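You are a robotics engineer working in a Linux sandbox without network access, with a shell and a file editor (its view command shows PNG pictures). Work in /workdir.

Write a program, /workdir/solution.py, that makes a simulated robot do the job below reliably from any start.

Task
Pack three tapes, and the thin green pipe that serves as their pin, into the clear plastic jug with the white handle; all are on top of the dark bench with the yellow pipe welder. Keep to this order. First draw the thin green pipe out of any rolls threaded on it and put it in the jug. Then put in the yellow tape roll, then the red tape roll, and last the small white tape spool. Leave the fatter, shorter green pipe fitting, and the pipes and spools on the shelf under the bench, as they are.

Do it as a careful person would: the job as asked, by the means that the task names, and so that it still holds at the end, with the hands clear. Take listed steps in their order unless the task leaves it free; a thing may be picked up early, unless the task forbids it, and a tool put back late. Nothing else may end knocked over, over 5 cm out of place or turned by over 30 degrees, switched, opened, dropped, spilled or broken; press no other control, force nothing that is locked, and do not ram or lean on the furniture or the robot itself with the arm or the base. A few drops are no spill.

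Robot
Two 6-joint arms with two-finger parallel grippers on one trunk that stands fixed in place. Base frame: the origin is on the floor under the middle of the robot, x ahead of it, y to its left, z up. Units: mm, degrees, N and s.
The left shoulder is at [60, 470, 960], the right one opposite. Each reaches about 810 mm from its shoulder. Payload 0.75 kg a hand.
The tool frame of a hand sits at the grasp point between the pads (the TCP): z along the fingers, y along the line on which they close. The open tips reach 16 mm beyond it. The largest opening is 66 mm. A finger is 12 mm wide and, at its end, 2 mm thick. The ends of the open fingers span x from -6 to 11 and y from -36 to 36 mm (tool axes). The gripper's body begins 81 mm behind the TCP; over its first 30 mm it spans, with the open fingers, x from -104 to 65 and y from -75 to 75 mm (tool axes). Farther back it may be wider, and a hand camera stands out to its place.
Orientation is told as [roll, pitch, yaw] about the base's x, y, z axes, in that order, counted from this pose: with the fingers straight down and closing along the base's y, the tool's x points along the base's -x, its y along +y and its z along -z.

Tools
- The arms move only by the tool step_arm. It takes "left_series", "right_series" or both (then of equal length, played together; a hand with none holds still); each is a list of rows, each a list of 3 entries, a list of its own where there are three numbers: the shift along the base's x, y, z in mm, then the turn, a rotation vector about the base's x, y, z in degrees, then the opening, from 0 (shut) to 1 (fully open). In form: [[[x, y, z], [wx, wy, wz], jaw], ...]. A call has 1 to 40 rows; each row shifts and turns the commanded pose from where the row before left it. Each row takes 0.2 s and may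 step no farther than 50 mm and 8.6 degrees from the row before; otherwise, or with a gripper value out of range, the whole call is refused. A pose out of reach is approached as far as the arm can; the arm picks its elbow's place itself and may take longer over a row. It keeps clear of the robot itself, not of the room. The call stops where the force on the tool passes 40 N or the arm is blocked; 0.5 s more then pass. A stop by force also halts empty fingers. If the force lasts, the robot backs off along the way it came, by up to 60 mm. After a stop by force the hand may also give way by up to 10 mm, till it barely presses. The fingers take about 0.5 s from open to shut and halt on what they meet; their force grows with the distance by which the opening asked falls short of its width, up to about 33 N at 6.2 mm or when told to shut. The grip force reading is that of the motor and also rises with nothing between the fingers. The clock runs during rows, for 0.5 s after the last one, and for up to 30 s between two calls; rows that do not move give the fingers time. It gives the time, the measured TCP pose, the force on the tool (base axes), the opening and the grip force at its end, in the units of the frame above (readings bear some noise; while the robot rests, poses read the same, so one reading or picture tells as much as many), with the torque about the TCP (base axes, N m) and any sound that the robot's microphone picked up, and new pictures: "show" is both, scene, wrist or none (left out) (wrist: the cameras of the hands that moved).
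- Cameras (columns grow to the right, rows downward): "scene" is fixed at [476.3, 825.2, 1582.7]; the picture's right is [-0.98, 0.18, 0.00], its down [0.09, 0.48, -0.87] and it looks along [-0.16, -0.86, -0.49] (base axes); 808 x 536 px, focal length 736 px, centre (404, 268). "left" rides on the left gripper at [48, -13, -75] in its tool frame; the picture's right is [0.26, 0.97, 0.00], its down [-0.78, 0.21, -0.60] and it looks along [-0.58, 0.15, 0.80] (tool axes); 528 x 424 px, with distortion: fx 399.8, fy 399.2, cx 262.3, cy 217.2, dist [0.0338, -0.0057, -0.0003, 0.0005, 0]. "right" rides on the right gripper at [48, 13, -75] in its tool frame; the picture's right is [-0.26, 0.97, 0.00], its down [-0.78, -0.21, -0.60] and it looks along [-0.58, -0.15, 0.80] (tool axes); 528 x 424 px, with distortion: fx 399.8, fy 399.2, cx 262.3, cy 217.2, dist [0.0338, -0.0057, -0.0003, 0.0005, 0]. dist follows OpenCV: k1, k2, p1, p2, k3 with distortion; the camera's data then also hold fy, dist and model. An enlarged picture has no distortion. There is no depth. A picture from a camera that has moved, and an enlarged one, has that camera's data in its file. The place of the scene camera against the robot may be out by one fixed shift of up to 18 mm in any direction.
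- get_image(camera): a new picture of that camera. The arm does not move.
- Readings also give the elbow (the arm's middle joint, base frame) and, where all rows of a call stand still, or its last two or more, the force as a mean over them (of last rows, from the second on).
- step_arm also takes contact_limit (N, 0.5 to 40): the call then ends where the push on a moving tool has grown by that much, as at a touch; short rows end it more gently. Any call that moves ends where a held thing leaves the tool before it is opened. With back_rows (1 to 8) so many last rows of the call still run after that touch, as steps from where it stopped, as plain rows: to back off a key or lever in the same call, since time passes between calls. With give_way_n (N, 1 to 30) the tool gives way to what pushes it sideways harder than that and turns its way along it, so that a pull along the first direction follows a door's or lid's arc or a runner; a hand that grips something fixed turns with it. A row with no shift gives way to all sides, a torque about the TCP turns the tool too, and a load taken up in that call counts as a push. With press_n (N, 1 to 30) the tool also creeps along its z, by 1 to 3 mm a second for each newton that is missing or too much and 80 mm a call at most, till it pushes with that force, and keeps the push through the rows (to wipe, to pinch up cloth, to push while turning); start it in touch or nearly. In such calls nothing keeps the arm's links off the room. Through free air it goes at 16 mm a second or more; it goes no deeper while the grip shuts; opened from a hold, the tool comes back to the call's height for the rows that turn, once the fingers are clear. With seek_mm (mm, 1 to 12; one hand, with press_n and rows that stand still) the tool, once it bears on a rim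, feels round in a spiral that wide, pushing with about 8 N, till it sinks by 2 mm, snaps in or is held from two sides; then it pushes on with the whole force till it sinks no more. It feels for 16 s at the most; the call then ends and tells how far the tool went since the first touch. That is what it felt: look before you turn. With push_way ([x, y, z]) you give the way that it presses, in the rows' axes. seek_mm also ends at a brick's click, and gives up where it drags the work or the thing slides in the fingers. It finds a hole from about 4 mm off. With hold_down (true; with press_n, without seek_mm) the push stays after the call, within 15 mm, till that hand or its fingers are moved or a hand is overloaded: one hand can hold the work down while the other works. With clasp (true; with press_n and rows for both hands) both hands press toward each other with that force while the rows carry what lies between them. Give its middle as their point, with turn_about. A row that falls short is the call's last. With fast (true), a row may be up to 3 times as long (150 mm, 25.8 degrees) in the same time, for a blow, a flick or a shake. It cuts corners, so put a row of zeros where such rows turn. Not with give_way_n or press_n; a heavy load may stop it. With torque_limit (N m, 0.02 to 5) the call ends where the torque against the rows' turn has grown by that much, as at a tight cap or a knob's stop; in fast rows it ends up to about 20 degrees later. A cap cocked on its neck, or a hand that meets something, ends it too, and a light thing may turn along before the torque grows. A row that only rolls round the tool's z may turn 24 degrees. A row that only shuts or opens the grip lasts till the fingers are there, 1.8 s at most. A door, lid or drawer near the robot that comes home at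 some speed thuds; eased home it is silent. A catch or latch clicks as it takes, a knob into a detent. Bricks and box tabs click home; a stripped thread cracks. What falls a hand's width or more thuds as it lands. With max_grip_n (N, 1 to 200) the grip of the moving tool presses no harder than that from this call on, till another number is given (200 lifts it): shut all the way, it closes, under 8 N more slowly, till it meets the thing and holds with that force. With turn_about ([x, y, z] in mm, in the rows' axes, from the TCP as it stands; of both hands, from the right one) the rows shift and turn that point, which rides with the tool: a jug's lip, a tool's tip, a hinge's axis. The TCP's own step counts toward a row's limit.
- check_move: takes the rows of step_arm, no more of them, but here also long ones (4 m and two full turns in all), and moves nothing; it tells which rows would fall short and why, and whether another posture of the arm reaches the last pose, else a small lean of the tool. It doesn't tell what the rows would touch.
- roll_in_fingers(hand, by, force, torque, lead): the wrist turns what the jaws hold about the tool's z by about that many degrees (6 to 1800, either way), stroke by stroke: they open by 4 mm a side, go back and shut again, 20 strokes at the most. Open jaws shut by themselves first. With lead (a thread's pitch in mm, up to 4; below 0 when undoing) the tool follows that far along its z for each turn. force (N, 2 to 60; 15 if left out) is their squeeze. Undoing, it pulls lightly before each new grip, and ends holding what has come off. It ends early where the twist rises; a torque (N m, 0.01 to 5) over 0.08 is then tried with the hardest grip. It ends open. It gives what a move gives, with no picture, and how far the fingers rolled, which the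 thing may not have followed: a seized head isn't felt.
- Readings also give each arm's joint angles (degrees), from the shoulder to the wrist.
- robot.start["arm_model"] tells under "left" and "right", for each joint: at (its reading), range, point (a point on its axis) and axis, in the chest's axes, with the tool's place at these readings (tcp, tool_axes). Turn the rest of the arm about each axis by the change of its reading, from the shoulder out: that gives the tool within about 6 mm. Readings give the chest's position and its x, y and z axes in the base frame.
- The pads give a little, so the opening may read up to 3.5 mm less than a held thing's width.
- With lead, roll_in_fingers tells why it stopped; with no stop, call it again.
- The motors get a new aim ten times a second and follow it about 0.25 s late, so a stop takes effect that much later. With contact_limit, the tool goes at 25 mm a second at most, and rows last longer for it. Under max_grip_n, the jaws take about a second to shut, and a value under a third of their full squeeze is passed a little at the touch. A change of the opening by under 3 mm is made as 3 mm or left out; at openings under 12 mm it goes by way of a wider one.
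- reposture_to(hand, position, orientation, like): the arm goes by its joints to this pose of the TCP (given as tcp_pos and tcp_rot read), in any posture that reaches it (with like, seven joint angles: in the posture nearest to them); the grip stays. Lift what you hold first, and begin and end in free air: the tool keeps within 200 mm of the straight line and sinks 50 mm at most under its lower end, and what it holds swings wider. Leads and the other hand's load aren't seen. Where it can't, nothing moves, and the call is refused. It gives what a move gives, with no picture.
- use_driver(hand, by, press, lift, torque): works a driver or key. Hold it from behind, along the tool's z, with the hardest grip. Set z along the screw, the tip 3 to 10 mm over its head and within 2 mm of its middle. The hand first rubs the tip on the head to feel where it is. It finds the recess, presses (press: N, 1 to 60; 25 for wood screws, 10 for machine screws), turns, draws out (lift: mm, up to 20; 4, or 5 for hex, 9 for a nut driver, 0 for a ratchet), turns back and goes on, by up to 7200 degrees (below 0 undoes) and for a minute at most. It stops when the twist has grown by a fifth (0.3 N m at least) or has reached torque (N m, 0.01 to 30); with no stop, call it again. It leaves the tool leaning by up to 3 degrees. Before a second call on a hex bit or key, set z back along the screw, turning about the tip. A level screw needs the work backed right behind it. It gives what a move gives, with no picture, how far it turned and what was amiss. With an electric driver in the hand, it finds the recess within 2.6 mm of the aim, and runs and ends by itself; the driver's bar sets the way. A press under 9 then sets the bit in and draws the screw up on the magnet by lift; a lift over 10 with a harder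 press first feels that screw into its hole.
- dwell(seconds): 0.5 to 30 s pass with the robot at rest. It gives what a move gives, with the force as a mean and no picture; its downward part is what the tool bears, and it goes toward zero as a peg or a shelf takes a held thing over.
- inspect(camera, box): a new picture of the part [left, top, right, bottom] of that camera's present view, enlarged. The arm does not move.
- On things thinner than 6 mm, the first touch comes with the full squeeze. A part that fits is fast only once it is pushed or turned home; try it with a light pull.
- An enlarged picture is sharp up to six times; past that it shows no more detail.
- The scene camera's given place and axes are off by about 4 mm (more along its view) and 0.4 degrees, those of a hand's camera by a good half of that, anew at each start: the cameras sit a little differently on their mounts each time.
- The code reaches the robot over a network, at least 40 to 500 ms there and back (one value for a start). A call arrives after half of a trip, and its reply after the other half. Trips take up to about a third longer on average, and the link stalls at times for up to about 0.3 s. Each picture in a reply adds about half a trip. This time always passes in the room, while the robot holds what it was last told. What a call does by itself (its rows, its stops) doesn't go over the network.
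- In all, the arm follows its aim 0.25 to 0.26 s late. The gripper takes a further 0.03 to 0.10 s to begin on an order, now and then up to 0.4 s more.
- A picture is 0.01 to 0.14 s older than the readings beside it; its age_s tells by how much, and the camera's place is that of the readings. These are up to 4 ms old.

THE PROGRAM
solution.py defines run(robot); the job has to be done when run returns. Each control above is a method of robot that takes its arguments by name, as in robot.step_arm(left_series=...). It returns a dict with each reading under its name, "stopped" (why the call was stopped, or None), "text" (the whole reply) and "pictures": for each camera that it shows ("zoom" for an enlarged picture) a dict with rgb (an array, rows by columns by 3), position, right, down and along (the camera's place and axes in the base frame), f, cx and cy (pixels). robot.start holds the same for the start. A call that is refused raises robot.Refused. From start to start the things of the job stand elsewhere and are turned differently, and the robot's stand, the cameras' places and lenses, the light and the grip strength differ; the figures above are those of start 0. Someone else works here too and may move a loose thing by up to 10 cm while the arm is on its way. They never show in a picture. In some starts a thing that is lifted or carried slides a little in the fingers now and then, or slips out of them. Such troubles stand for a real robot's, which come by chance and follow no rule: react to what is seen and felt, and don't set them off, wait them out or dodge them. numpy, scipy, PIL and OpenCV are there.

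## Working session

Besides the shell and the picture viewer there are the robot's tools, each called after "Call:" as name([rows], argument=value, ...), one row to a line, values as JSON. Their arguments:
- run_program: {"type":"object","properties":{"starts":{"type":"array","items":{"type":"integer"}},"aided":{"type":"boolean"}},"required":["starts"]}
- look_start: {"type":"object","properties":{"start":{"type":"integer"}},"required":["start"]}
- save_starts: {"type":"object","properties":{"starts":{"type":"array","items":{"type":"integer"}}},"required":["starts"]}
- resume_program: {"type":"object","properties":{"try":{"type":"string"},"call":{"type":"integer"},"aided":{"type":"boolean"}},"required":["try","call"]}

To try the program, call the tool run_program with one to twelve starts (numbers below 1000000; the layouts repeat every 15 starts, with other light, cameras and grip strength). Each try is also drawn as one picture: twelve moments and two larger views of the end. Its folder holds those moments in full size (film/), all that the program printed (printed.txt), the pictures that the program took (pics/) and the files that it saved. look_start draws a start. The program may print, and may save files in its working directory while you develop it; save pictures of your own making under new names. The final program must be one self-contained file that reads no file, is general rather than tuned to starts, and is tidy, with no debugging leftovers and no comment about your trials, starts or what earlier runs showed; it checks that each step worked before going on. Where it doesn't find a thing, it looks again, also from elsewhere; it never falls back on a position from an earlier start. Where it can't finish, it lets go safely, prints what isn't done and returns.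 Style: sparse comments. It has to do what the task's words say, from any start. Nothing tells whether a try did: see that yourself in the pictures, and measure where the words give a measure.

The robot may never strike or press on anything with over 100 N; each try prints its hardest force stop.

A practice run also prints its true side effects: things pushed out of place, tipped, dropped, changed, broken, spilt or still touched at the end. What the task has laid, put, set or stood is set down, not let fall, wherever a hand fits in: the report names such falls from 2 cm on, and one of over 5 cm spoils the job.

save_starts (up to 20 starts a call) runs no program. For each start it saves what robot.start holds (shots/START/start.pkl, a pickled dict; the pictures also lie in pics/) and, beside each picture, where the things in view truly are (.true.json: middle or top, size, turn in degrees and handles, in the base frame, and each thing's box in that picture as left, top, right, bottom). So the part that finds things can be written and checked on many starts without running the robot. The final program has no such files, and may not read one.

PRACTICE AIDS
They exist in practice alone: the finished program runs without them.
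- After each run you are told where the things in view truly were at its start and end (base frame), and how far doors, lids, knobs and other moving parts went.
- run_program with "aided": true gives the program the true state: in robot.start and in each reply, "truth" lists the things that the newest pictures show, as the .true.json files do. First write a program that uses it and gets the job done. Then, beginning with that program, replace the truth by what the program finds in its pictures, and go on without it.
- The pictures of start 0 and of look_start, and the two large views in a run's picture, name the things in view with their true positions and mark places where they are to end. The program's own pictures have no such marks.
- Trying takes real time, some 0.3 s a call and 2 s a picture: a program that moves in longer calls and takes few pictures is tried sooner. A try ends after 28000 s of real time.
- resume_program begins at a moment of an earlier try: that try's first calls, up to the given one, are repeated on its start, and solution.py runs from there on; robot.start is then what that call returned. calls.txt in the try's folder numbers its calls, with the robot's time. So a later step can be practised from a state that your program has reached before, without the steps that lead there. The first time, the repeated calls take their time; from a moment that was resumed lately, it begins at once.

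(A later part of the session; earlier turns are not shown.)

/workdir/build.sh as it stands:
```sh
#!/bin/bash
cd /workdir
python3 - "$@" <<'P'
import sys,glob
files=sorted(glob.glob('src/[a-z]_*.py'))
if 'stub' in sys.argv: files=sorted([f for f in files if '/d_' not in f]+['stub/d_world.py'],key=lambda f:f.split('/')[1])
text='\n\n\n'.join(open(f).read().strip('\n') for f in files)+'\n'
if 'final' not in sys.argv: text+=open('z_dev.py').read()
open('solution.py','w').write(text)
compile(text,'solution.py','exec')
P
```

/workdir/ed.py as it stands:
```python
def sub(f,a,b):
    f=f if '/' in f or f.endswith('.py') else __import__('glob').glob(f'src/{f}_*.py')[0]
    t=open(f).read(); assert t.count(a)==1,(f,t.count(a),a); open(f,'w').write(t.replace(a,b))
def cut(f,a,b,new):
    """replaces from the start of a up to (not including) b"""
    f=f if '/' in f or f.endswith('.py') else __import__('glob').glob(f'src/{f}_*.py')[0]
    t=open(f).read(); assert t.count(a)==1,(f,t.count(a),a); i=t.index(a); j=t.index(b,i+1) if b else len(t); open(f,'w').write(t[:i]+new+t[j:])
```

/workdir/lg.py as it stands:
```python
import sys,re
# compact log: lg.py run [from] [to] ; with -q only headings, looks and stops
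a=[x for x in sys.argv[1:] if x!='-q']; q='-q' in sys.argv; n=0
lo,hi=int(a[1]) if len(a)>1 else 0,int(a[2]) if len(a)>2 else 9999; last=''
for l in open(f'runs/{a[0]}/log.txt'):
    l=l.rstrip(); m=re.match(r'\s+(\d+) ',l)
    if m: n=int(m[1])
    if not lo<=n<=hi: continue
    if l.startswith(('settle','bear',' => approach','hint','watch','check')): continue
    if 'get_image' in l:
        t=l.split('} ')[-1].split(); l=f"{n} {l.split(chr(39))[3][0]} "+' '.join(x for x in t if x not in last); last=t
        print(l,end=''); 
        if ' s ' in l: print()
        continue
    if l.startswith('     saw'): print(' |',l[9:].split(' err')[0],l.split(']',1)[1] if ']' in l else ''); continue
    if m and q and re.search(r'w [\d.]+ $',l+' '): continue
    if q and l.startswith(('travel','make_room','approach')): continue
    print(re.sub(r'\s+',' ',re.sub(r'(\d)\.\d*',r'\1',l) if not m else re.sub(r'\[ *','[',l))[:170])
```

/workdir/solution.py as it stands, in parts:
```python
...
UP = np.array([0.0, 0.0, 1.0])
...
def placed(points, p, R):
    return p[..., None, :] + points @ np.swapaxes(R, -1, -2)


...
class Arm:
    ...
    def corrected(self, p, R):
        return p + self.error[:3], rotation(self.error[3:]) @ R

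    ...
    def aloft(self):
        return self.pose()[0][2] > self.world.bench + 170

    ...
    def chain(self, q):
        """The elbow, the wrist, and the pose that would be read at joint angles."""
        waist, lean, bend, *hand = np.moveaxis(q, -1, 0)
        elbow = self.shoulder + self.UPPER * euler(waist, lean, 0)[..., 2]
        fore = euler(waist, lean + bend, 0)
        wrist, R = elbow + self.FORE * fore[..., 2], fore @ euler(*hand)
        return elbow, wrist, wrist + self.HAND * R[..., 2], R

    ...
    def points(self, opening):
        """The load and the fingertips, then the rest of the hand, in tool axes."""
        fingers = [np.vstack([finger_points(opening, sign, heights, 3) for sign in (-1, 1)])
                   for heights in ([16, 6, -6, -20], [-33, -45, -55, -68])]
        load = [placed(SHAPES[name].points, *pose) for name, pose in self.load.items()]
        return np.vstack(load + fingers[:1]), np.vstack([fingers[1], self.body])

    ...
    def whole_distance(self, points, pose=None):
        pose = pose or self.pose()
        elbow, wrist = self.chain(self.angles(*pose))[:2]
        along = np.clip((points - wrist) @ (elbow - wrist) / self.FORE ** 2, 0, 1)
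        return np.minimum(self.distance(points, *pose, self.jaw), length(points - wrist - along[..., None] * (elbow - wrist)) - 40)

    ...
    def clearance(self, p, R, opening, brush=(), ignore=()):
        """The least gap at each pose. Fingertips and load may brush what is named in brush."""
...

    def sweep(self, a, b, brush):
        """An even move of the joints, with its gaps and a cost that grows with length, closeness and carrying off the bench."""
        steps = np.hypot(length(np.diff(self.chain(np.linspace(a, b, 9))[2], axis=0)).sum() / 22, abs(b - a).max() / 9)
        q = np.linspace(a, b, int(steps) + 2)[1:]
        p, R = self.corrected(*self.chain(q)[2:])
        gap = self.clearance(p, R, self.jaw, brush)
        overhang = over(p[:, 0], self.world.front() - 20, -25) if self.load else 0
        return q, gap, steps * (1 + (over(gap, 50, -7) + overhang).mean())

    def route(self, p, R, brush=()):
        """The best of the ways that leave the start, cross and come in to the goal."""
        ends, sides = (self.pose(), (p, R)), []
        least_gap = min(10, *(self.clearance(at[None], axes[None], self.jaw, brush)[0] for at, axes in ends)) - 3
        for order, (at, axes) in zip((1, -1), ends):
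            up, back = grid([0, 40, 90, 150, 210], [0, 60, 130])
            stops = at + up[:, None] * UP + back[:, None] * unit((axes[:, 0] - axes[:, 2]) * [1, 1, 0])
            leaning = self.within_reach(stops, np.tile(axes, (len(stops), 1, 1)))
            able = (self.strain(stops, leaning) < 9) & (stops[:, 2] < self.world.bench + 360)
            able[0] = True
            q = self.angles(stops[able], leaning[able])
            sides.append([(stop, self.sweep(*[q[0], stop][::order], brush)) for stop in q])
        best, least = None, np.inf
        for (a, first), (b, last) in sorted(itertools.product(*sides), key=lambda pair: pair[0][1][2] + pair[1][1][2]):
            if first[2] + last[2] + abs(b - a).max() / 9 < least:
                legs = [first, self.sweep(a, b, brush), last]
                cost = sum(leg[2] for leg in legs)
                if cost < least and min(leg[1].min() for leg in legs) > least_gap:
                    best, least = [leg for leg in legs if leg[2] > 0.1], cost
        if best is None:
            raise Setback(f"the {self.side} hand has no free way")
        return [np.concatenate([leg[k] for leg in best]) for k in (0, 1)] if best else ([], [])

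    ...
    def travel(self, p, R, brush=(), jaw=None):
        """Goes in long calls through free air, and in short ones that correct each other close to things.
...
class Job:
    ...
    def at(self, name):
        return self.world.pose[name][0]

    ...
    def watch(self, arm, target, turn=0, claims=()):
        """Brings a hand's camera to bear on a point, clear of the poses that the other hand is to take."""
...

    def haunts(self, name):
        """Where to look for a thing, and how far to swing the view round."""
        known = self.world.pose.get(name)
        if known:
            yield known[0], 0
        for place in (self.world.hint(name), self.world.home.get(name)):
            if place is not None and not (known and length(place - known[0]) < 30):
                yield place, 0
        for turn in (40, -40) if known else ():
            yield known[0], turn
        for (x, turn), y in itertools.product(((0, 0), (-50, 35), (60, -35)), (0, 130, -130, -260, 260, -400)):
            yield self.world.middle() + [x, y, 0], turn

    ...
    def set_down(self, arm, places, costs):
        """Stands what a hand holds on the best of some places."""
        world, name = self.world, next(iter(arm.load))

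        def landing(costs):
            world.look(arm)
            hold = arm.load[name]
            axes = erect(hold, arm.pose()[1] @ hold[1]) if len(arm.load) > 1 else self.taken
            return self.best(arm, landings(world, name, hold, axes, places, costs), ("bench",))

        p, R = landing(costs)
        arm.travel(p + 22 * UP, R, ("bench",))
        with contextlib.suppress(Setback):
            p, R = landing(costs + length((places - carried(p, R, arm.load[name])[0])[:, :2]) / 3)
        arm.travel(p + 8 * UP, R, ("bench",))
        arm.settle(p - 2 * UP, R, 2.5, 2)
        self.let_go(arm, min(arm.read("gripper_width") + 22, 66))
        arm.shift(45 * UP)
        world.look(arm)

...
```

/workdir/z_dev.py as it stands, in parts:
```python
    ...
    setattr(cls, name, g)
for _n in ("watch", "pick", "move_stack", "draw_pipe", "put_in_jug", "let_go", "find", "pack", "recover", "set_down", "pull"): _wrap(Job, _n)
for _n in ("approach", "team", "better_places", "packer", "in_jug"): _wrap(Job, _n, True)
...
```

```bash
cd /workdir && cp -r src old/src_019 && python3 - <<'P'
import sys; sys.path.insert(0,'/workdir')
from ed import *
sub('e','def sweep(self, a, b, brush):','def sweep(self, a, b, brush, ignore):')
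sub('e','gap = self.clearance(p, R, self.jaw, brush)\n','gap = self.clearance(p, R, self.jaw, brush, ignore)\n')
sub('e','def route(self, p, R, brush=()):','def route(self, p, R, brush=(), ignore=()):')
sub('e','self.clearance(at[None], axes[None], self.jaw, brush)[0]','self.clearance(at[None], axes[None], self.jaw, brush, ignore)[0]')
sub('e','self.sweep(*[q[0], stop][::order], brush)','self.sweep(*[q[0], stop][::order], brush, ignore)')
sub('e','self.sweep(a, b, brush), last]','self.sweep(a, b, brush, ignore), last]')
sub('g','''    def haunts(self, name):''','''    def clear_way(self, arm, p, R, brush):
        """The other hand, if it is idle, gets out of the way that this one would best take."""
        other, way = self.world.other(arm), arm.route(p, R, brush, ("arm",))[0]
        if len(way) and other.aloft() and not other.load:
            p, R = arm.corrected(*arm.chain(way)[2:])
            if other.whole_distance(placed(np.vstack(arm.points(arm.jaw)), p, R)).min() < 40:
                self.watch(other, self.at("jug"), 0, list(zip(p[::-2], R[::-2])))

    def haunts(self, name):''')
sub('g','''        p, R = landing(costs)
        arm.travel(p + 22 * UP, R, ("bench",))
''','''        p, R = landing(costs)
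        with contextlib.suppress(Setback):
            self.clear_way(arm, p + 22 * UP, R, ("bench",))
        arm.travel(p + 22 * UP, R, ("bench",))
''')
sub('z_dev.py','"set_down", "pull")','"set_down", "pull", "clear_way")')
P
./build.sh; tail -3 solution.py
```

```text
        _pk.dump([("start", {}, keep, {}, {})] + _CALLS, open("calls.pkl", "wb"))
        _pk.dump(_LOOKS, open("looks.pkl", "wb"))
        log("cpu", round(_tm.process_time() - t0), "calls", len(_CALLS))
```

Call:
run_program(starts=[109,118,124,133], aided=false)

```text
start 109: the program ran to its end; ended at 333 s after 206 calls; force stops 0; side effects: none; picture: runs/020_start109/film.png
truly, at the start (base frame, mm): short water pipe middle [439.0, -190.0, 915.0], turned -90.0 degrees; plastic jug middle [437.0, -55.0, 935.0], turned 94.0 degrees; insulating tape middle [440.0, -190.0, 904.0], turned 90.0 degrees; insulating tape middle [440.0, -190.0, 885.0], turned 90.0 degrees; thread tape middle [438.0, -190.0, 868.0], turned 90.0 degrees; pipe socket fitting middle [488.0, -350.0, 908.0], turned -90.0 degrees; plumbing rag middle [412.0, -548.0, 869.0], its own corners [[411.0, -498.0, 861.0], [408.0, -504.0, 862.0], [387.0, -514.0, 861.0], [376.0, -507.0, 861.0]], 28% lying open
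truly, at the end (base frame, mm): short water pipe middle [439.0, -77.0, 904.0], turned -44.0 degrees; plastic jug middle [438.0, -55.0, 935.0], turned 95.0 degrees; insulating tape middle [456.0, -62.0, 913.0], turned 132.0 degrees; insulating tape middle [456.0, -88.0, 938.0], turned 137.0 degrees; thread tape middle [415.0, -62.0, 890.0], turned 58.0 degrees; pipe socket fitting middle [488.0, -350.0, 908.0], turned -90.0 degrees; pipe welder switch middle [550.0, 25.0, 903.0], turned to -0.0 degrees (shut 0.0, open 50.0); pipe welder middle [608.0, -100.0, 906.0], turned -90.0 degrees; plumbing rag middle [412.0, -548.0, 869.0], its own corners [[411.0, -498.0, 861.0], [408.0, -504.0, 862.0], [387.0, -514.0, 861.0], [376.0, -507.0, 861.0]], 28% lying open
truly, parts that move: pipe welder switch turns from 0 (shut) to 50 (open) degrees: -0 at the start, -0 to -0 on the way, -0 at the end; tile wedges drawer slides from 0 (shut) to 179 (open) mm: 0 at the start, 0 to 0 on the way, 0 at the end; hose seals drawer slides from 0 (shut) to 179 (open) mm: 0 at the start, 0 to 0 on the way, 0 at the end

start 118: the program ran to its end; ended at 287 s after 219 calls; force stops 0; side effects: none; picture: runs/020_start118/film.png
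truly, at the start (base frame, mm): short water pipe middle [489.0, -140.0, 915.0], turned -90.0 degrees; plastic jug middle [479.0, -31.0, 935.0], turned 5.0 degrees; insulating tape middle [490.0, -140.0, 904.0], turned 90.0 degrees; insulating tape middle [490.0, -140.0, 885.0], turned 90.0 degrees; thread tape middle [488.0, -140.0, 868.0], turned 90.0 degrees; pipe socket fitting middle [538.0, -300.0, 908.0], turned -90.0 degrees; plumbing rag middle [462.0, -498.0, 869.0], its own corners [[461.0, -448.0, 861.0], [458.0, -454.0, 862.0], [437.0, -464.0, 861.0], [426.0, -457.0, 861.0]], 28% lying open
truly, at the end (base frame, mm): short water pipe middle [461.0, -32.0, 904.0], turned -23.0 degrees; plastic jug middle [481.0, -28.0, 935.0], turned 5.0 degrees; insulating tape middle [479.0, -52.0, 894.0], turned -136.0 degrees; insulating tape middle [435.0, -21.0, 895.0], turned 68.0 degrees; thread tape middle [476.0, -14.0, 914.0], turned 172.0 degrees; pipe socket fitting middle [538.0, -300.0, 908.0], turned -90.0 degrees; pipe welder switch middle [600.0, 75.0, 903.0], turned to -0.0 degrees (shut 0.0, open 50.0); pipe welder middle [658.0, -50.0, 906.0], turned -90.0 degrees; plumbing rag middle [462.0, -498.0, 869.0], its own corners [[461.0, -448.0, 861.0], [458.0, -454.0, 862.0], [437.0, -464.0, 861.0], [426.0, -457.0, 861.0]], 28% lying open
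truly, parts that move: pipe welder switch turns from 0 (shut) to 50 (open) degrees: -0 at the start, -0 to -0 on the way, -0 at the end; test pump lever turns from 0 (shut) to 26 (open) degrees: -0 at the start, -0 to -0 on the way, -0 at the end

start 124: the program ran to its end; ended at 326 s after 253 calls; force stops 0; side effects: none; picture: runs/020_start124/film.png
truly, at the start (base frame, mm): short water pipe middle [438.0, -190.0, 915.0], turned -90.0 degrees; plastic jug middle [437.0, -55.0, 935.0], turned 94.0 degrees; insulating tape middle [440.0, -190.0, 904.0], turned 90.0 degrees; insulating tape middle [440.0, -190.0, 885.0], turned 90.0 degrees; thread tape middle [438.0, -190.0, 868.0], turned 90.0 degrees; pipe socket fitting middle [488.0, -350.0, 908.0], turned -90.0 degrees
truly, at the end (base frame, mm): short water pipe middle [441.0, -79.0, 904.0], turned 2.0 degrees; plastic jug middle [437.0, -57.0, 935.0], turned 98.0 degrees; insulating tape middle [463.0, -67.0, 895.0], turned 117.0 degrees; insulating tape middle [416.0, -68.0, 895.0], turned 84.0 degrees; thread tape middle [464.0, -73.0, 933.0], turned 124.0 degrees; pipe socket fitting middle [488.0, -350.0, 908.0], turned -90.0 degrees; pipe welder switch middle [550.0, 25.0, 903.0], turned to -0.0 degrees (shut 0.0, open 50.0); pipe welder middle [608.0, -100.0, 906.0], turned -90.0 degrees; plumbing rag middle [412.0, -549.0, 869.0], its own corners [[411.0, -498.0, 861.0], [408.0, -504.0, 862.0], [387.0, -514.0, 861.0], [375.0, -507.0, 861.0]], 28% lying open
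truly, parts that move: pipe welder switch turns from 0 (shut) to 50 (open) degrees: -0 at the start, -0 to -0 on the way, -0 at the end

start 133: the program ran to its end; ended at 273 s after 186 calls; force stops 0; side effects: none; picture: runs/020_start133/film.png
truly, at the start (base frame, mm): short water pipe middle [489.0, -140.0, 915.0], turned -90.0 degrees; plastic jug middle [479.0, -31.0, 935.0], turned 5.0 degrees; insulating tape middle [490.0, -140.0, 904.0], turned 90.0 degrees; insulating tape middle [490.0, -140.0, 885.0], turned 90.0 degrees; thread tape middle [488.0, -140.0, 868.0], turned 90.0 degrees; pipe socket fitting middle [538.0, -300.0, 908.0], turned -90.0 degrees
truly, at the end (base frame, mm): short water pipe middle [449.0, -19.0, 909.0], turned -97.0 degrees; plastic jug middle [480.0, -31.0, 935.0], turned 6.0 degrees; insulating tape middle [441.0, -55.0, 895.0], turned -41.0 degrees; insulating tape middle [487.0, -41.0, 896.0], turned 70.0 degrees; thread tape middle [477.0, -37.0, 918.0], turned 69.0 degrees; pipe socket fitting middle [538.0, -300.0, 908.0], turned -90.0 degrees; pipe welder switch middle [600.0, 75.0, 903.0], turned to -0.0 degrees (shut 0.0, open 50.0); pipe welder middle [658.0, -50.0, 906.0], turned -90.0 degrees; plumbing rag middle [462.0, -498.0, 869.0], its own corners [[461.0, -448.0, 861.0], [458.0, -454.0, 862.0], [437.0, -464.0, 861.0], [426.0, -457.0, 861.0]], 28% lying open
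truly, parts that move: pipe welder switch turns from 0 (shut) to 50 (open) degrees: -0 at the start, -0 to -0 on the way, -0 at the end
```

```bash
cd /workdir && python3 sm.py 020; cat runs/020_start109/printed.txt | head; grep -n -A3 clear_way runs/020_start109/log.txt | cut -c1-200 | head -20
```

```text
start109 find yellow@0 find jug@3 move_stack@8 pull1 p+ L y+ L r+ L w+ cpu 38 calls 206
start118 find yellow@0 find jug@3 move_stack@6 
    [19] clear_way the right hand has no free way 
    [19] travel the right hand has no free way find jug@29 find yellow@33 find pipe@35 move_stack@36 pull6 p+ L y+ L r+ L w+ cpu 52 calls 219
start124 find yellow@0 find jug@3 move_stack@7 
    [79] pull the rolls did not stay down pull9 
    [84] draw_pipe the rolls did not stay down find jug@88 find yellow@92 find pipe@97 L p+ R y+ L r+ find white@211 L w+ cpu 39 calls 253
start133 find yellow@0 find jug@3 move_stack@6 pull5 p+ L y+ L r+ L w+ cpu 34 calls 186
65:clear_way right [428.1 146.7 983.1] R(59,47) (bench)
66-watch left [433.1 -73.1 930.9] 0 (([428.1 146.7 983.1] R(59,49)) ([ 425.2  141.6 1022.8] R(59,51)) ([ 421.1  134.6 1062. ] R(59,53)) ([ 415.8  125.6 1100.6] R(59,55)) ([ 409.4  114.7 1138.3] R(59,5
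67-travel left [ 182.3   46.6 1128.5] R(-25,24) jaw=66
68-    23 l 44.3 5 [-30.6 -75.4 -20.1] -> [ 188.8   38.9 1123.3] [  0.2 -25.7 -26.4] F [ -1.  17. -12.] w 66.0 
```

View /workdir/runs/020_start109/film.png

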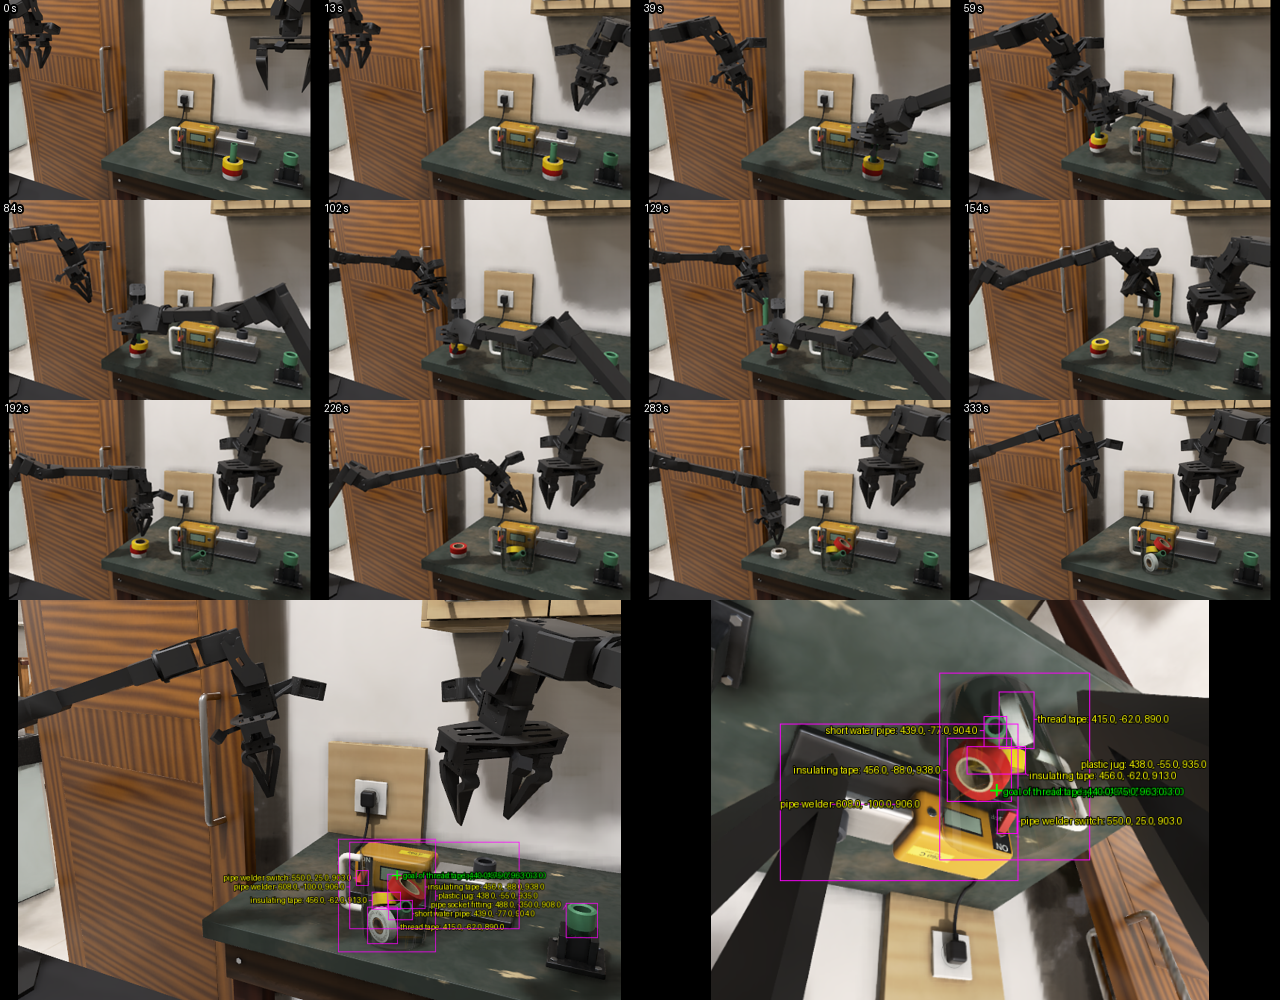

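```bash
cd /workdir && python3 lg.py 020_start118 5 40 | cut -c1-190; cat tmp/rt.py
```

```text
 5 r 6.1 5 [3.4 93.8 -7.3] -> [324.6 -175. 1109.8] [1.2 -14. 47.2] F [-8. -10. -8.] w 66.0
6 r 6 get_image {'camera': 'right'} | y484,-143,899/0* p485,-141,908/0 r484,-144,881/0* w482,-144,863/0* j453,-35,929/0 lost f b854 
team
 => team (left inf)
better_places inf
 => better_places ([[454 155 908]].. [10 11 11 11 11 12 12 12])
move_stack [[454 155 908]].. [10 11 11 11 11 12 12 12]
make_room right (([ 485 -148 957] R(90,65)) ([449 151 957] R(37,64))) [453 -35 929]
travel left [ 231 132 1126] R(-37,24) jaw=66
 7 l 18.7 19 [-69. -339.9 -77.5] -> [230.8 130.7 1118.9] [0.9 -23.1 -37.4] F [1. -1. 8.] w 66.0
 8 l 19.5 1 [1.9 4.7 28.6] -> [232.3 131.4 1129.2] [0. -24.4 -37. ] F [-1. -1. -7.] w 66.0
pick right pipe <lambda>
approach right (pipe) <lambda> ()
travel right [ 485 -189 990 ] R(90,65) jaw=38
 9 r 23.4 15 [159. -24.2 -88.6] -> [481.8 -194.5 1023.1] [6.8 -65.8 83.4] F [3. 1. 5.] w 38.0
 10 r 24.4 2 [2.8 5.1 -32.7] -> [486.9 -192.5 991.6] [2.9 -66.2 86.6] F [3. 0. 5.] w 38.0
11 l 11 'left'} | j453,-35,931/0 y484,-143,901/0 p483,-142,911/0 r484,-143,882/0 w483,-143,864/0 lost f b856 
12 r 12 'right'} | j455,-33,931/0 p486,-140,911/0 lost f b856 
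 13 r 26.5 3 [7.6 26.6 -4.8] -> [491.5 -166.1 981.1] [0.9 -66.6 88.4] F [-14. -6. 0.] w 38.0
14 r 14 | j456,-33,931/0 p486,-139,911/0 lost f b856 
 15 r 28.1 3 [-1.1 9.7 -8. ] -> [491.3 -157.6 972.9] [1.5 -66.7 88.4] F [-14. -5. 2.] w 38.0
 16 r 29.1 2 [-0.8 9.8 -6.7] -> [489.2 -147.1 966.3] [1.9 -66.8 88.1] F [-14. -6. 2.] w 38.0
 17 r 30.3 2 [0. 0. 0.] -> [490.3 -146.8 965.9] [1.8 -66.8 87.8] F [-4. -3. 2.] w 18.5
 18 r 31.3 2 [-0.7 -0.2 35.9] -> [490.9 -146.8 980. ] [2.5 -66.5 86.9] F [-0. 0. -10.] w 18.5
set_down right [[454 155 908]].. [10 11 11 11 11 12 12 12]
19 r 19 | j455,-33,932/0 lost f b856  p[41.5 -0.4 25.4]/65 y[50.9 -1.2 28.5]/65 r[68.  -1.3 36.3]/65 w[84.3  0.1 43.9]/65
clear_way right [449 152 981] R(37,65) (bench)
SETBACK in clear_way the right hand has no free way
travel right [449 152 981] R(37,65) (bench)
SETBACK in travel the right hand has no free way
SETBACK in set_down the right hand has no free way
SETBACK in move_stack the right hand has no free way
recover True
 20 r 34.9 2 [0. 0. 0.] -> [491.9 -146.3 982.8] [1.8 -66.6 87.7] F [1. 0. -8.] w 18.5
withdraw right
 21 r 36.7 6 [-3.2 -52.9 26.7] -> [490.6 -195.8 1014.2] [3.8 -66.5 85.7] F [17. 4. -4.] w 18.5
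set_down right [[ 484 -203 866]].. [0 0 0 0 0 0 0 0 0 2 2 2 2 3 3 3 3 3 3 3 3 3 3 3 3 3 3 3 3 4 4 4 4 4 5 6 ]
22 r 22 | lost f b856  p[41.5 -0.4 25.4]/65 y[50.9 -1.2 28.5]/65 r[68.  -1.3 36.3]/65 w[84.3  0.1 43.9]/65
clear_way right [ 484 -208 981] R(89,65) (bench)
travel right [ 484 -208 981] R(89,65) (bench)
 23 r 38.4 2 [-2.3 -14.1 -42.2] -> [485. -210.8 990.3] [1.8 -66.8 87.8] F [3. 1. 4.] w 18.5
24 r 24 | lost f b856  p[41.5 -0.4 25.4]/65 y[50.9 -1.2 28.5]/65 r[68.  -1.3 36.3]/65 w[84.3  0.1 43.9]/65
travel right [ 484 -208 967] R(90,65) (bench)
 25 r 39.9 1 [2.4 0.6 -16. ] -> [486.2 -210.9 974.3] [1.8 -66.9 87.8] F [2. -0. 4.] w 18.5
 26 r 40.8 2 [1.5 0.7 -10. ] -> [488.1 -210.8 965.6] [2. -67.1 87.5] F [0. -0. 5.] w 18.5
let_go right 40
 27 r 42.9 2 [0. 0. 0.] -> [488.4 -210.8 965.6] [1.7 -67.2 87.7] F [0. 0. 0.] w 40.5
 28 r 44.4 5 [3.7 0.6 67.4] -> [494. -209.5 1011.8] [0.2 -67.5 88.9] F [0. 1. -8.] w 40.5
29 r 29 | j455,-33,932/0 lost f b856 
find jug
travel right [ 323 -179 1132] R(47,14) jaw=66
 30 r 48.5 14 [-149.4 42.7 87. ] -> [348.7 -165.9 1104.6] [13. -17.6 62.7] F [2. 0. -7.] w 65.5
 31 r 49.8 4 [-22.7 -15.2 34.5] -> [326.6 -179.2 1140.5] [1.5 -14.6 46.9] F [1. 1. -8.] w 65.5
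 32 r 50.6 1 [-6.8 -2.5 -13.9] -> [320.1 -182. 1132.2] [1.4 -12.9 46.1] F [11. 12. 9.] w 65.5
33 r 33 | j455,-33,931/0 y482,-204,901/0 p485,-203,910/0 r486,-204,882/0* w484,-204,864/0* lost f b856 
find yellow
travel right [ 348 -348 1101] R(47,14) jaw=66
 34 r 53.5 9 [26.7 -167.8 -30.5] -> [343.9 -350.1 1105. ] [1.9 -13.5 45.7] F [11. 5. 8.] w 65.5
35 r 35 | j456,-33,931/0 y481,-204,901/0 p484,-203,911/0 r485,-204,882/0 w484,-204,864/0 f530,-303,935/0* lost  b856 
find pipe
36 r 36 | j456,-34,931/0 y481,-204,901/0 p483,-203,911/0 r485,-204,882/0 w483,-204,864/0 f530,-303,935/1* lost  b856 
team
 => team (left inf)
better_places inf
 => better_places ([[454 156 911]].. [11 11 11 11 11 11 12 12])
move_stack [[454 156 911]].. [11 11 11 11 11 11 12 12]
make_room right (([ 477 -201 960 ] R(-15,64)) ([449 152 959] R(37,65))) [456 -34 931]
travel left [ 416 240 1129] R(-81,23) jaw=66
 37 l 64.7 15 [191.9 114. -23.8] -> [423.6 248.5 1117.8] [0.3 -21. -82.4] F [-17. 6. -11.] w 66.0
 38 l 65.8 2 [-16.7 3.5 17.1] -> [414.2 249.8 1128.2] [0.1 -22. -83.1] F [16. -8. 8.] w 66.0
pick right pipe <lambda>
approach right (pipe) <lambda> ()
travel right [ 438 -191 992] R(-15,64) jaw=38
 39 r 70.5 19 [37.5 177.7 -82.7] -> [379.3 -177.9 1028.3] [-3.5 -63.8 -13.1] F [1. 2. 6.] w 38.5
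40 l 40 'left'} | j456,-34,932/0 y482,-204,901/0 p484,-203,911/0 w484,-204,864/0 f536,-300,930/2* lost  b857 
import sys; sys.path.insert(0,'/workdir')
from rv import *
run='runs/'+sys.argv[1]; k=int(sys.argv[2]); goal=np.array(eval(sys.argv[3]),float); h,t=eval(sys.argv[4])
w,cam,wanted,T=restore(run,k); arm=w.arms[cam]; w.home={n:w.pose[n][0] for n in w.pose}
R=hand_axes(h,t); print('start',arm.pose()[0],arm.angles(*arm.pose()),'goal',arm.angles(goal,R),arm.strain(goal[None],R[None]))
for at,axes in (arm.pose(),(goal,R)):
    tips,rest=arm.points(arm.jaw); pts=placed(np.vstack([tips,rest]),at,axes)
    print({n:round(float(d(pts).min())) for n,d in w.obstacles(arm)})
    up, back = grid([0, 40, 90, 150, 210], [0, 60, 130])
    stops = at + up[:, None] * UP + back[:, None] * unit((axes[:, 0] - axes[:, 2]) * [1, 1, 0])
    leaning = arm.within_reach(stops, np.tile(axes, (len(stops), 1, 1)))
    print(arm.strain(stops,leaning), arm.clearance(stops,leaning,arm.jaw,('bench',)))
try:
    way,gap=arm.route(goal,R,('bench',)); print(arm.chain(way)[2].round(),gap)
except Setback as e: print(e)
```

```bash
cd /workdir && python3 lg.py 020_start124 56 104 | cut -c1-170
```

```text
 56 r 79.4 2 [-2.3 -5.6 -23.4] -> [426.4 78.3 922.9] [-0.1 -64.9 5.5] F [5. 19. 13.] w 45.6
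pick left pipe pull_choices (arm)
approach left (pipe) pull_choices (arm)
travel left [ 439 117 1012] R(-120,34) jaw=38
 57 l 82.7 12 [173.5 -43.7 -2.9] -> [447. 152.6 1116.3] [-2.2 -32.5 -106.6] F [-23. 11. -14.] w 38.0
 58 l 84.5 6 [1.7 -24.7 -58.2] -> [453.2 127.1 1042.5] [2.3 -35.8 -121.3] F [26. -14. 6.] w 38.0
 59 l 85.5 2 [-10.3 -14.2 -26.9] -> [440.6 113.5 1016. ] [2.7 -34.6 -120.8] F [22. -13. 6.] w 38.0
 60 l 86.4 1 [5.9 -3.4 -17.3] -> [443. 112. 1013.5] [2.8 -33.4 -120.7] F [-20. 12. -7.] w 38.0
61 l 61 get_image {'camera': 'left'} | j436,-72,935/0 p426,95,914/0 lost f b859 
 62 l 88.2 4 [-13.6 -7.3 -33.6] -> [430.7 103.8 984.4] [0. -33. -118.9] F [4. -2. 6.] w 38.0
 63 l 89.0 1 [6.1 -3.7 8. ] -> [434.2 102.2 986.8] [1.1 -32.7 -119.5] F [-17. 11. -4.] w 38.0
64 l 64 | j436,-72,935/0 y420,89,904/0 p425,95,914/0 lost f b859 
 65 l 90.7 3 [-8.3 -2.7 -18.2] -> [428.6 98.4 974. ] [0.6 -32.8 -119.1] F [5. -3. 7.] w 38.0
 66 l 91.6 2 [-1.6 -5.4 -8.9] -> [427.3 92.8 966. ] [1.3 -32.9 -119.9] F [5. -2. 7.] w 38.0
 67 l 92.8 2 [0. 0. 0.] -> [427. 92.5 965. ] [1.3 -33.1 -119.9] F [7. -3. 8.] w 18.4
pull left right ([415 91 926] R(7,66))
 68 r 93.9 2 [-2.8 -0.4 -13.4] -> [426.8 77.7 922.9] [-0.2 -64.7 5.7] F [-4. -14. 15.] w 45.6
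 69 l 94.9 2 [5. -4. 34.8] -> [428.5 92. 967.3] [1.9 -32.5 -120.3] F [-17. 10. -18.] w 18.4
 70 l 95.9 2 [-2.4 -0.5 4.1] -> [429. 91.7 967.9] [2.1 -32.4 -120.3] F [4. -2. -13.] w 18.4
 71 l 96.9 2 [-0.1 -0.3 5.5] -> [429.3 91. 969.8] [2.2 -32.6 -120.4] F [10. -6. -12.] w 18.4
 72 l 97.9 2 [0.5 0.2 5.9] -> [429.2 90.7 971.1] [2.3 -32.7 -120.5] F [-8. 4. -22.] w 18.4
 73 l 99.0 2 [-1.8 0.2 4.8] -> [429.4 89.9 974.3] [2.5 -33.5 -120.6] F [8. -7. -16.] w 18.4
 74 l 100.1 2 [-0. 0.5 5.9] -> [427.7 88.7 976.2] [2.2 -33.6 -120.4] F [9. -8. -17.] w 18.2
 75 l 101.0 2 [1. 1.2 5.9] -> [427.7 88.3 976.6] [2.2 -33.6 -120.3] F [0. -4. -25.] w 18.2
 76 l 102.1 2 [-0.3 1.1 5.5] -> [427.2 88.8 978.2] [2.1 -33.4 -120.5] F [-3. -2. -30.] w 18.4
 77 l 103.1 2 [-0.4 0.7 5.3] -> [427.2 88.9 980.7] [2.1 -33.3 -120.7] F [19. -16. -20.] w 18.4
 78 l 104.1 2 [1.5 5.4 14.3] -> [429.1 89.5 997. ] [1.8 -33.5 -120.2] F [11. -11. -15.] w 18.4
 79 l 105.3 3 [-2.4 2.7 20. ] -> [430. 95.8 1051.7] [6.3 -34.3 -121.9] F [-2. 1. -10.] w 18.2
SETBACK in pull the rolls did not stay down
 80 r 106.5 3 [1.4 2.2 5.5] -> [423.3 75.9 889.2] [0.6 -64. 4.9] F [3. 14. 2.] w 45.6
 81 l 107.7 3 [1.7 4.2 10.1] -> [429. 101.9 1082.5] [-0.3 -32.6 -117.9] F [-23. 13. -12.] w 18.2
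 82 l 110.7 12 [-4.3 -8.7 -117.1] -> [426.5 93.8 984.9] [2.2 -34.3 -119. ] F [13. -5. 22.] w 18.4
 83 l 111.9 3 [0.4 -1. -20. ] -> [423.5 87.7 983.8] [3.7 -34.6 -121. ] F [6. -3. 30.] w 18.6
let_go left 38
 84 l 113.1 2 [0. 0. 0.] -> [425.6 94.2 950.4] [0.4 -32.1 -120.2] F [5. -3. 6.] w 37.6
SETBACK in draw_pipe the rolls did not stay down
recover True
 85 l 114.1 2 [0. 0. 0.] -> [425.4 94.2 950. ] [0.4 -32.1 -120.1] F [4. -2. 6.] w 37.6
withdraw left
 86 l 116.1 7 [20.1 24.2 76.9] -> [445.2 116. 1002.3] [1.4 -32.6 -120.8] F [-2. 0. -8.] w 37.6
 87 r 117.1 2 [0. 0. 0.] -> [424. 75.4 889.1] [0.4 -64.4 5.3] F [2. 5. 1.] w 45.6
withdraw right
 88 r 119.0 6 [-53.2 -7.3 47.2] -> [372.3 68.7 920.7] [-1.2 -63.9 7.2] F [7. 24. -6.] w 45.6
find jug
travel right [ 300 -215 1136] R(46,14) jaw=66
 89 r 121.8 9 [-108.9 -40.2 94.4] -> [259.9 34.2 1020.9] [-6.4 -61.3 10. ] F [0. 20. -2.] w 65.6
 90 r 126.0 18 [46.9 -262.6 108.7] -> [313.2 -228.2 1143.9] [2.3 -11.9 42.1] F [9. 10. 7.] w 65.6
 91 r 127.0 2 [-16.4 11.5 -6.9] -> [297.3 -219.7 1137.5] [2.8 -12.7 45.6] F [10. 9. 10.] w 65.6
92 r 92 'right'} | j435,-72,935/0 lost f b859 
find yellow
travel left [ 285 232 1104] R(-46,14) jaw=66
 93 l 130.7 11 [-70.7 57.8 71.1] -> [379. 172.2 1086.1] [-6.7 -15.1 -83.8] F [17. -12. 9.] w 65.6
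 94 l 132.9 8 [-92.4 56.8 15.3] -> [284.5 229. 1109. ] [3.1 -14. -46.1] F [10. -9. 9.] w 65.6
95 l 95 'left'} | j435,-72,935/0 y416,59,876/16* r440,116,874/0* lost fpwy b859 
travel left [ 230 123 1077] R(-19,14) jaw=66
 96 l 135.9 8 [-45.9 -115.1 -34.2] -> [234.8 119.7 1076.4] [1.4 -17.1 -19.7] F [-4. 13. -6.] w 65.6
97 l 97 | j435,-73,935/0 r442,113,869/0 y415,58,876/18* p471,144,888/74* lost fpw b859 
find pipe
travel left [ 317 266 1088] R(-38,14) jaw=66
 98 l 139.4 10 [82. 148.7 22.6] -> [319.1 262.2 1097.2] [-1.2 -17. -37.8] F [10. -9. 9.] w 65.6
 99 l 140.2 1 [5.9 -2.1 -16.2] -> [323.1 263.9 1089.6] [1.1 -15.9 -38.4] F [1. 0. 8.] w 65.6
100 l 100 | r442,112,869/0 p476,144,884/74* lost fw b859 
packer pipe
 => packer left
make_room left (([442 112 902] R(-2,19)) ([ 436 -53 1135] R(-53,52)) ([ 448 -70 1016] R(-53,39))) [435 -73 935]
pick left pipe <lambda>
approach left (pipe) <lambda> ()
travel left [415 119 946] R(-17,31) jaw=38
 101 l 143.5 5 [56.9 -49.8 -41.2] -> [377.6 216.3 1040.7] [17.5 -12.2 -69.3] F [-10. 9. -5.] w 37.6
102 r 102 'right'} | j435,-73,935/0 p478,142,881/74* lost fw b859 
 103 l 145.5 5 [33.7 -59.2 -54.1] -> [411.4 158. 987.1] [29.1 0.5 -101.2] F [-9. 10. -1.] w 37.6
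104 r 104 | j435,-73,935/0 p478,142,881/74* lost fw b859 
```

View /workdir/runs/020_start124/film.png

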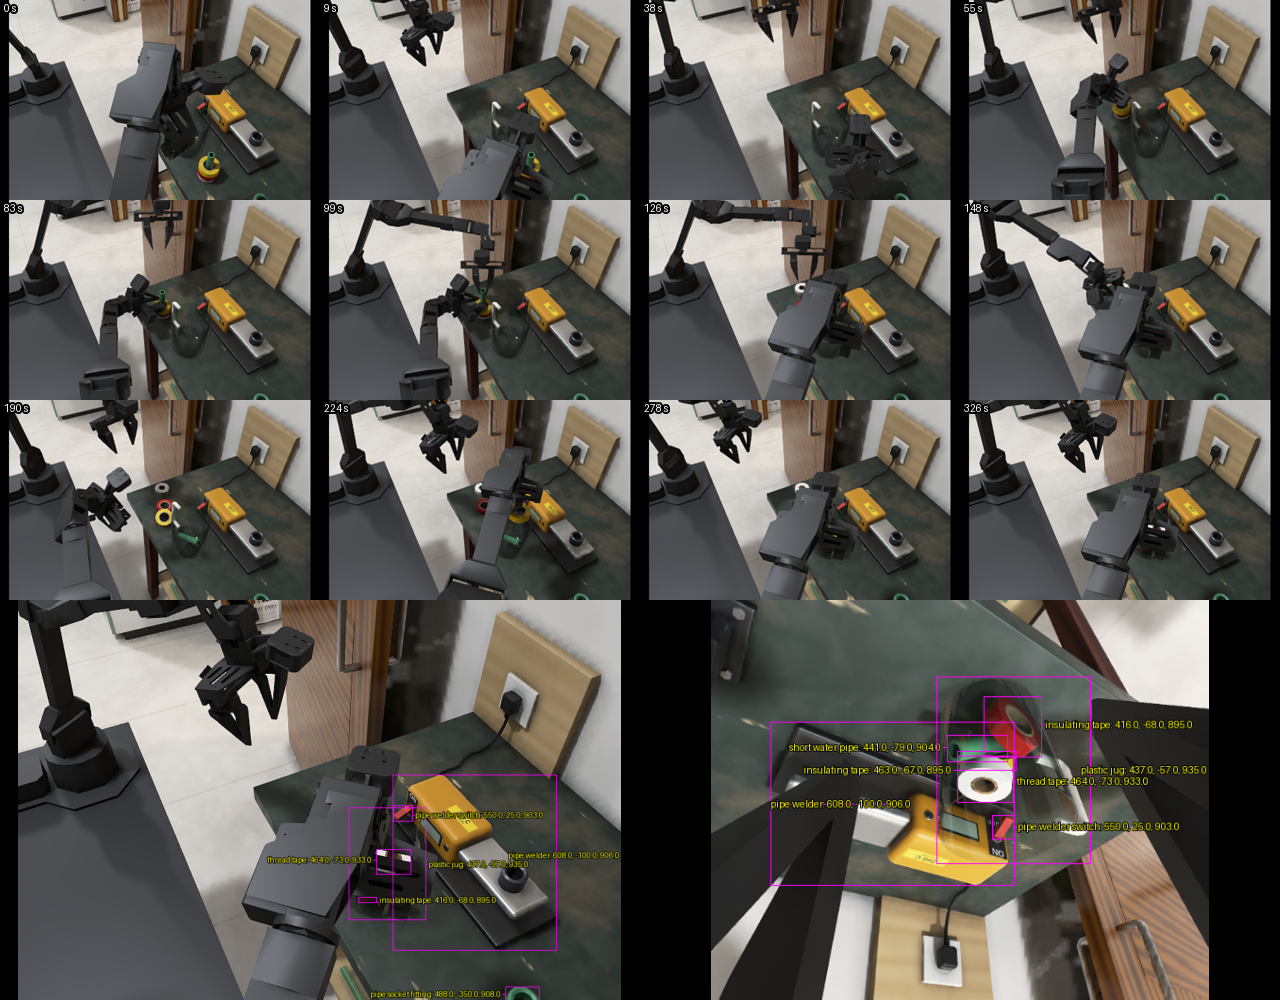

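```bash
cd /workdir && python3 lg.py 020_start124 36 57 | cut -c1-170; ls runs/020_start124/ runs/020_start124/pics | head -80; cat pl.py
```

```text
 36 r 55.9 1 [6.1 -1.5 -7.4] -> [433.7 83.4 960. ] [4.5 -43.5 17.2] F [6. 17. 11.] w 18.4
 37 r 56.7 1 [1.6 1.6 4.9] -> [434.8 82.7 960.5] [5.2 -43. 16.6] F [-11. -19. -2.] w 18.4
let_go right 40
 38 r 58.1 2 [0. 0. 0.] -> [434.8 82.2 958.2] [5.4 -42.5 16.2] F [-13. -26. -3.] w 40.4
 39 r 59.7 5 [0.1 0.3 45. ] -> [436.2 82.5 1004.2] [5.5 -42.6 15.9] F [-14. -28. -7.] w 40.4
40 r 40 get_image {'camera': 'right'} | lost f b858 
team
 => team (left 4)
draw_pipe left right
make_room right (([415 89 926] R(7,74))) [431 -20 928]
travel left [ 264 200 1125] R(-52,23) jaw=66
 41 l 64.3 13 [-157.1 4.1 4.3] -> [267.9 203.4 1131.2] [3.7 -24.8 -53.9] F [8. -9. 9.] w 66.0
 42 l 65.1 1 [8.1 -9.3 -13. ] -> [272.3 197.3 1127.1] [2.2 -26. -53.7] F [-0. -2. 8.] w 66.0
approach right (yellow pipe) fork_choices
travel right [376 84 959] R(7,65) jaw=46
 43 r 67.5 6 [-17.3 -2.2 87.2] -> [424.5 85.5 1067.6] [10.6 -49.3 14. ] F [14. 30. 8.] w 45.6
 44 r 68.8 3 [-37. -6.1 -32.7] -> [386.5 78.9 1037.7] [4.7 -51.9 10. ] F [11. 28. 4.] w 45.6
45 l 45 'left'} | j435,-72,935/0 y419,89,904/0 p427,94,913/0 r426,94,884/0* w425,95,866/0 lost f b859 
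 46 r 70.8 5 [-63. -8.9 -41. ] -> [322.3 68.6 999.6] [3.2 -63.8 3.3] F [5. 25. -2.] w 45.6
47 l 47 | j435,-72,934/0 y419,90,904/0 p427,94,913/0 r426,94,885/0 w425,95,866/0 lost f b859 
 48 r 72.6 4 [63.9 11.6 -55.9] -> [382.3 74.4 961. ] [4.5 -63.9 0.9] F [-8. -22. 0.] w 45.6
 49 r 73.5 1 [0.1 1.4 -6.1] -> [383.2 76.8 956.1] [4.1 -63.9 1.3] F [-6. -23. 0.] w 45.6
50 l 50 | j436,-73,934/0 y419,90,904/0 p427,94,913/0 r426,95,885/0 w425,95,866/0 lost f b859 
51 r 51 'right'} | j436,-73,935/0 y420,89,904/0 p426,95,914/0 lost f b859 
 52 r 75.5 3 [22.5 -0.2 -18. ] -> [404.9 76.1 937.8] [0.8 -63.6 4.6] F [-8. -23. 2.] w 45.6
53 r 53 | y420,89,903/0 p426,95,914/0 lost f b859 
 54 r 77.4 3 [11.1 1.6 -7.7] -> [415.3 78. 929.2] [0.8 -63.6 4.6] F [-10. -24. 2.] w 45.6
 55 r 78.4 2 [9.4 0.7 -5.8] -> [424.6 79.4 923.4] [0.7 -63.9 4.7] F [-9. -23. 3.] w 45.6
 56 r 79.4 2 [-2.3 -5.6 -23.4] -> [426.4 78.3 922.9] [-0.1 -64.9 5.5] F [5. 19. 13.] w 45.6
pick left pipe pull_choices (arm)
approach left (pipe) pull_choices (arm)
travel left [ 439 117 1012] R(-120,34) jaw=38
 57 l 82.7 12 [173.5 -43.7 -2.9] -> [447. 152.6 1116.3] [-2.2 -32.5 -106.6] F [-23. 11. -14.] w 38.0
runs/020_start124/:
calls.pkl
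calls.txt
film
film.png
log.txt
looks.pkl
pics
printed.txt
solution.py

runs/020_start124/pics:
000_left.json
000_left.png
000_right.json
000_right.png
000_scene.json
000_scene.png
001_scene.json
001_scene.png
003_right.json
003_right.png
004_scene.json
004_scene.png
008_left.json
008_left.png
013_left.json
013_left.png
016_left.json
016_left.png
017_right.json
017_right.png
021_right.json
021_right.png
027_right.json
027_right.png
041_right.json
041_right.png
048_right.json
048_right.png
054_left.json
054_left.png
057_left.json
057_left.png
060_left.json
060_left.png
061_right.json
061_right.png
063_right.json
063_right.png
073_left.json
073_left.png
077_left.json
077_left.png
111_right.json
111_right.png
115_left.json
115_left.png
117_left.json
117_left.png
121_left.json
121_left.png
123_right.json
123_right.png
125_right.json
125_right.png
129_right.json
129_right.png
130_left.json
130_left.png
132_left.json
132_left.png
137_left.json
137_left.png
144_right.json
144_right.png
145_left.json
145_left.png
157_right.json
157_right.png
import sys,pickle,re,numpy as np
np.set_printoptions(precision=1,suppress=True,linewidth=200)
# the pulls of a run: pl.py run [which]
run=sys.argv[1]; C=pickle.load(open(f'runs/{run}/calls.pkl','rb')); L=open(f'runs/{run}/log.txt').read().split('\n')
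SH={'left':np.array([60,470,960]),'right':np.array([60,-470,960])}; n=0; starts=[]
for l in L:
    m=re.match(r'\s+(\d+) ',l)
    if m: n=int(m[1])
    if l.startswith('pull'): starts.append((n,l))
for i,(n,l) in enumerate(starts):
    if len(sys.argv)>2 and str(i) not in sys.argv[2:]: continue
    print(l); holder=l.split()[2]
    ks=[k for k in range(n,0,-1) if holder+'_series' in C[k][1]][:2][::-1]+list(range(n+1,n+16))
    for k in ks:
        tool,o,r=C[k][:3]
        if tool!='step_arm': break
        s='left' if 'left_series' in o else 'right'; p=np.array(r[s+'_tcp_pos']); u=(p-SH[s])*[1,1,0]; d=np.linalg.norm(u); u/=d; B=np.array([u,[-u[1],u[0],0],[0,0,1]])
        rows=o[s+'_series']
        print('  ' if s==holder else ' '*40,k,s[0],'cmd',B@np.sum([x[0] for x in rows],0),B@np.sum([x[1] for x in rows],0),'at',B@(p-SH[s]),'F',(B@r[s+'_wrist_force']).round(),'M',(B@r[s+'_moment']).round(1),*(['q',np.array(r[s+'_joint angles'])[[1,3,4,5]]] if s==holder else []),'STOP' if r['stopped'] else '')
        if r['stopped']: break
```

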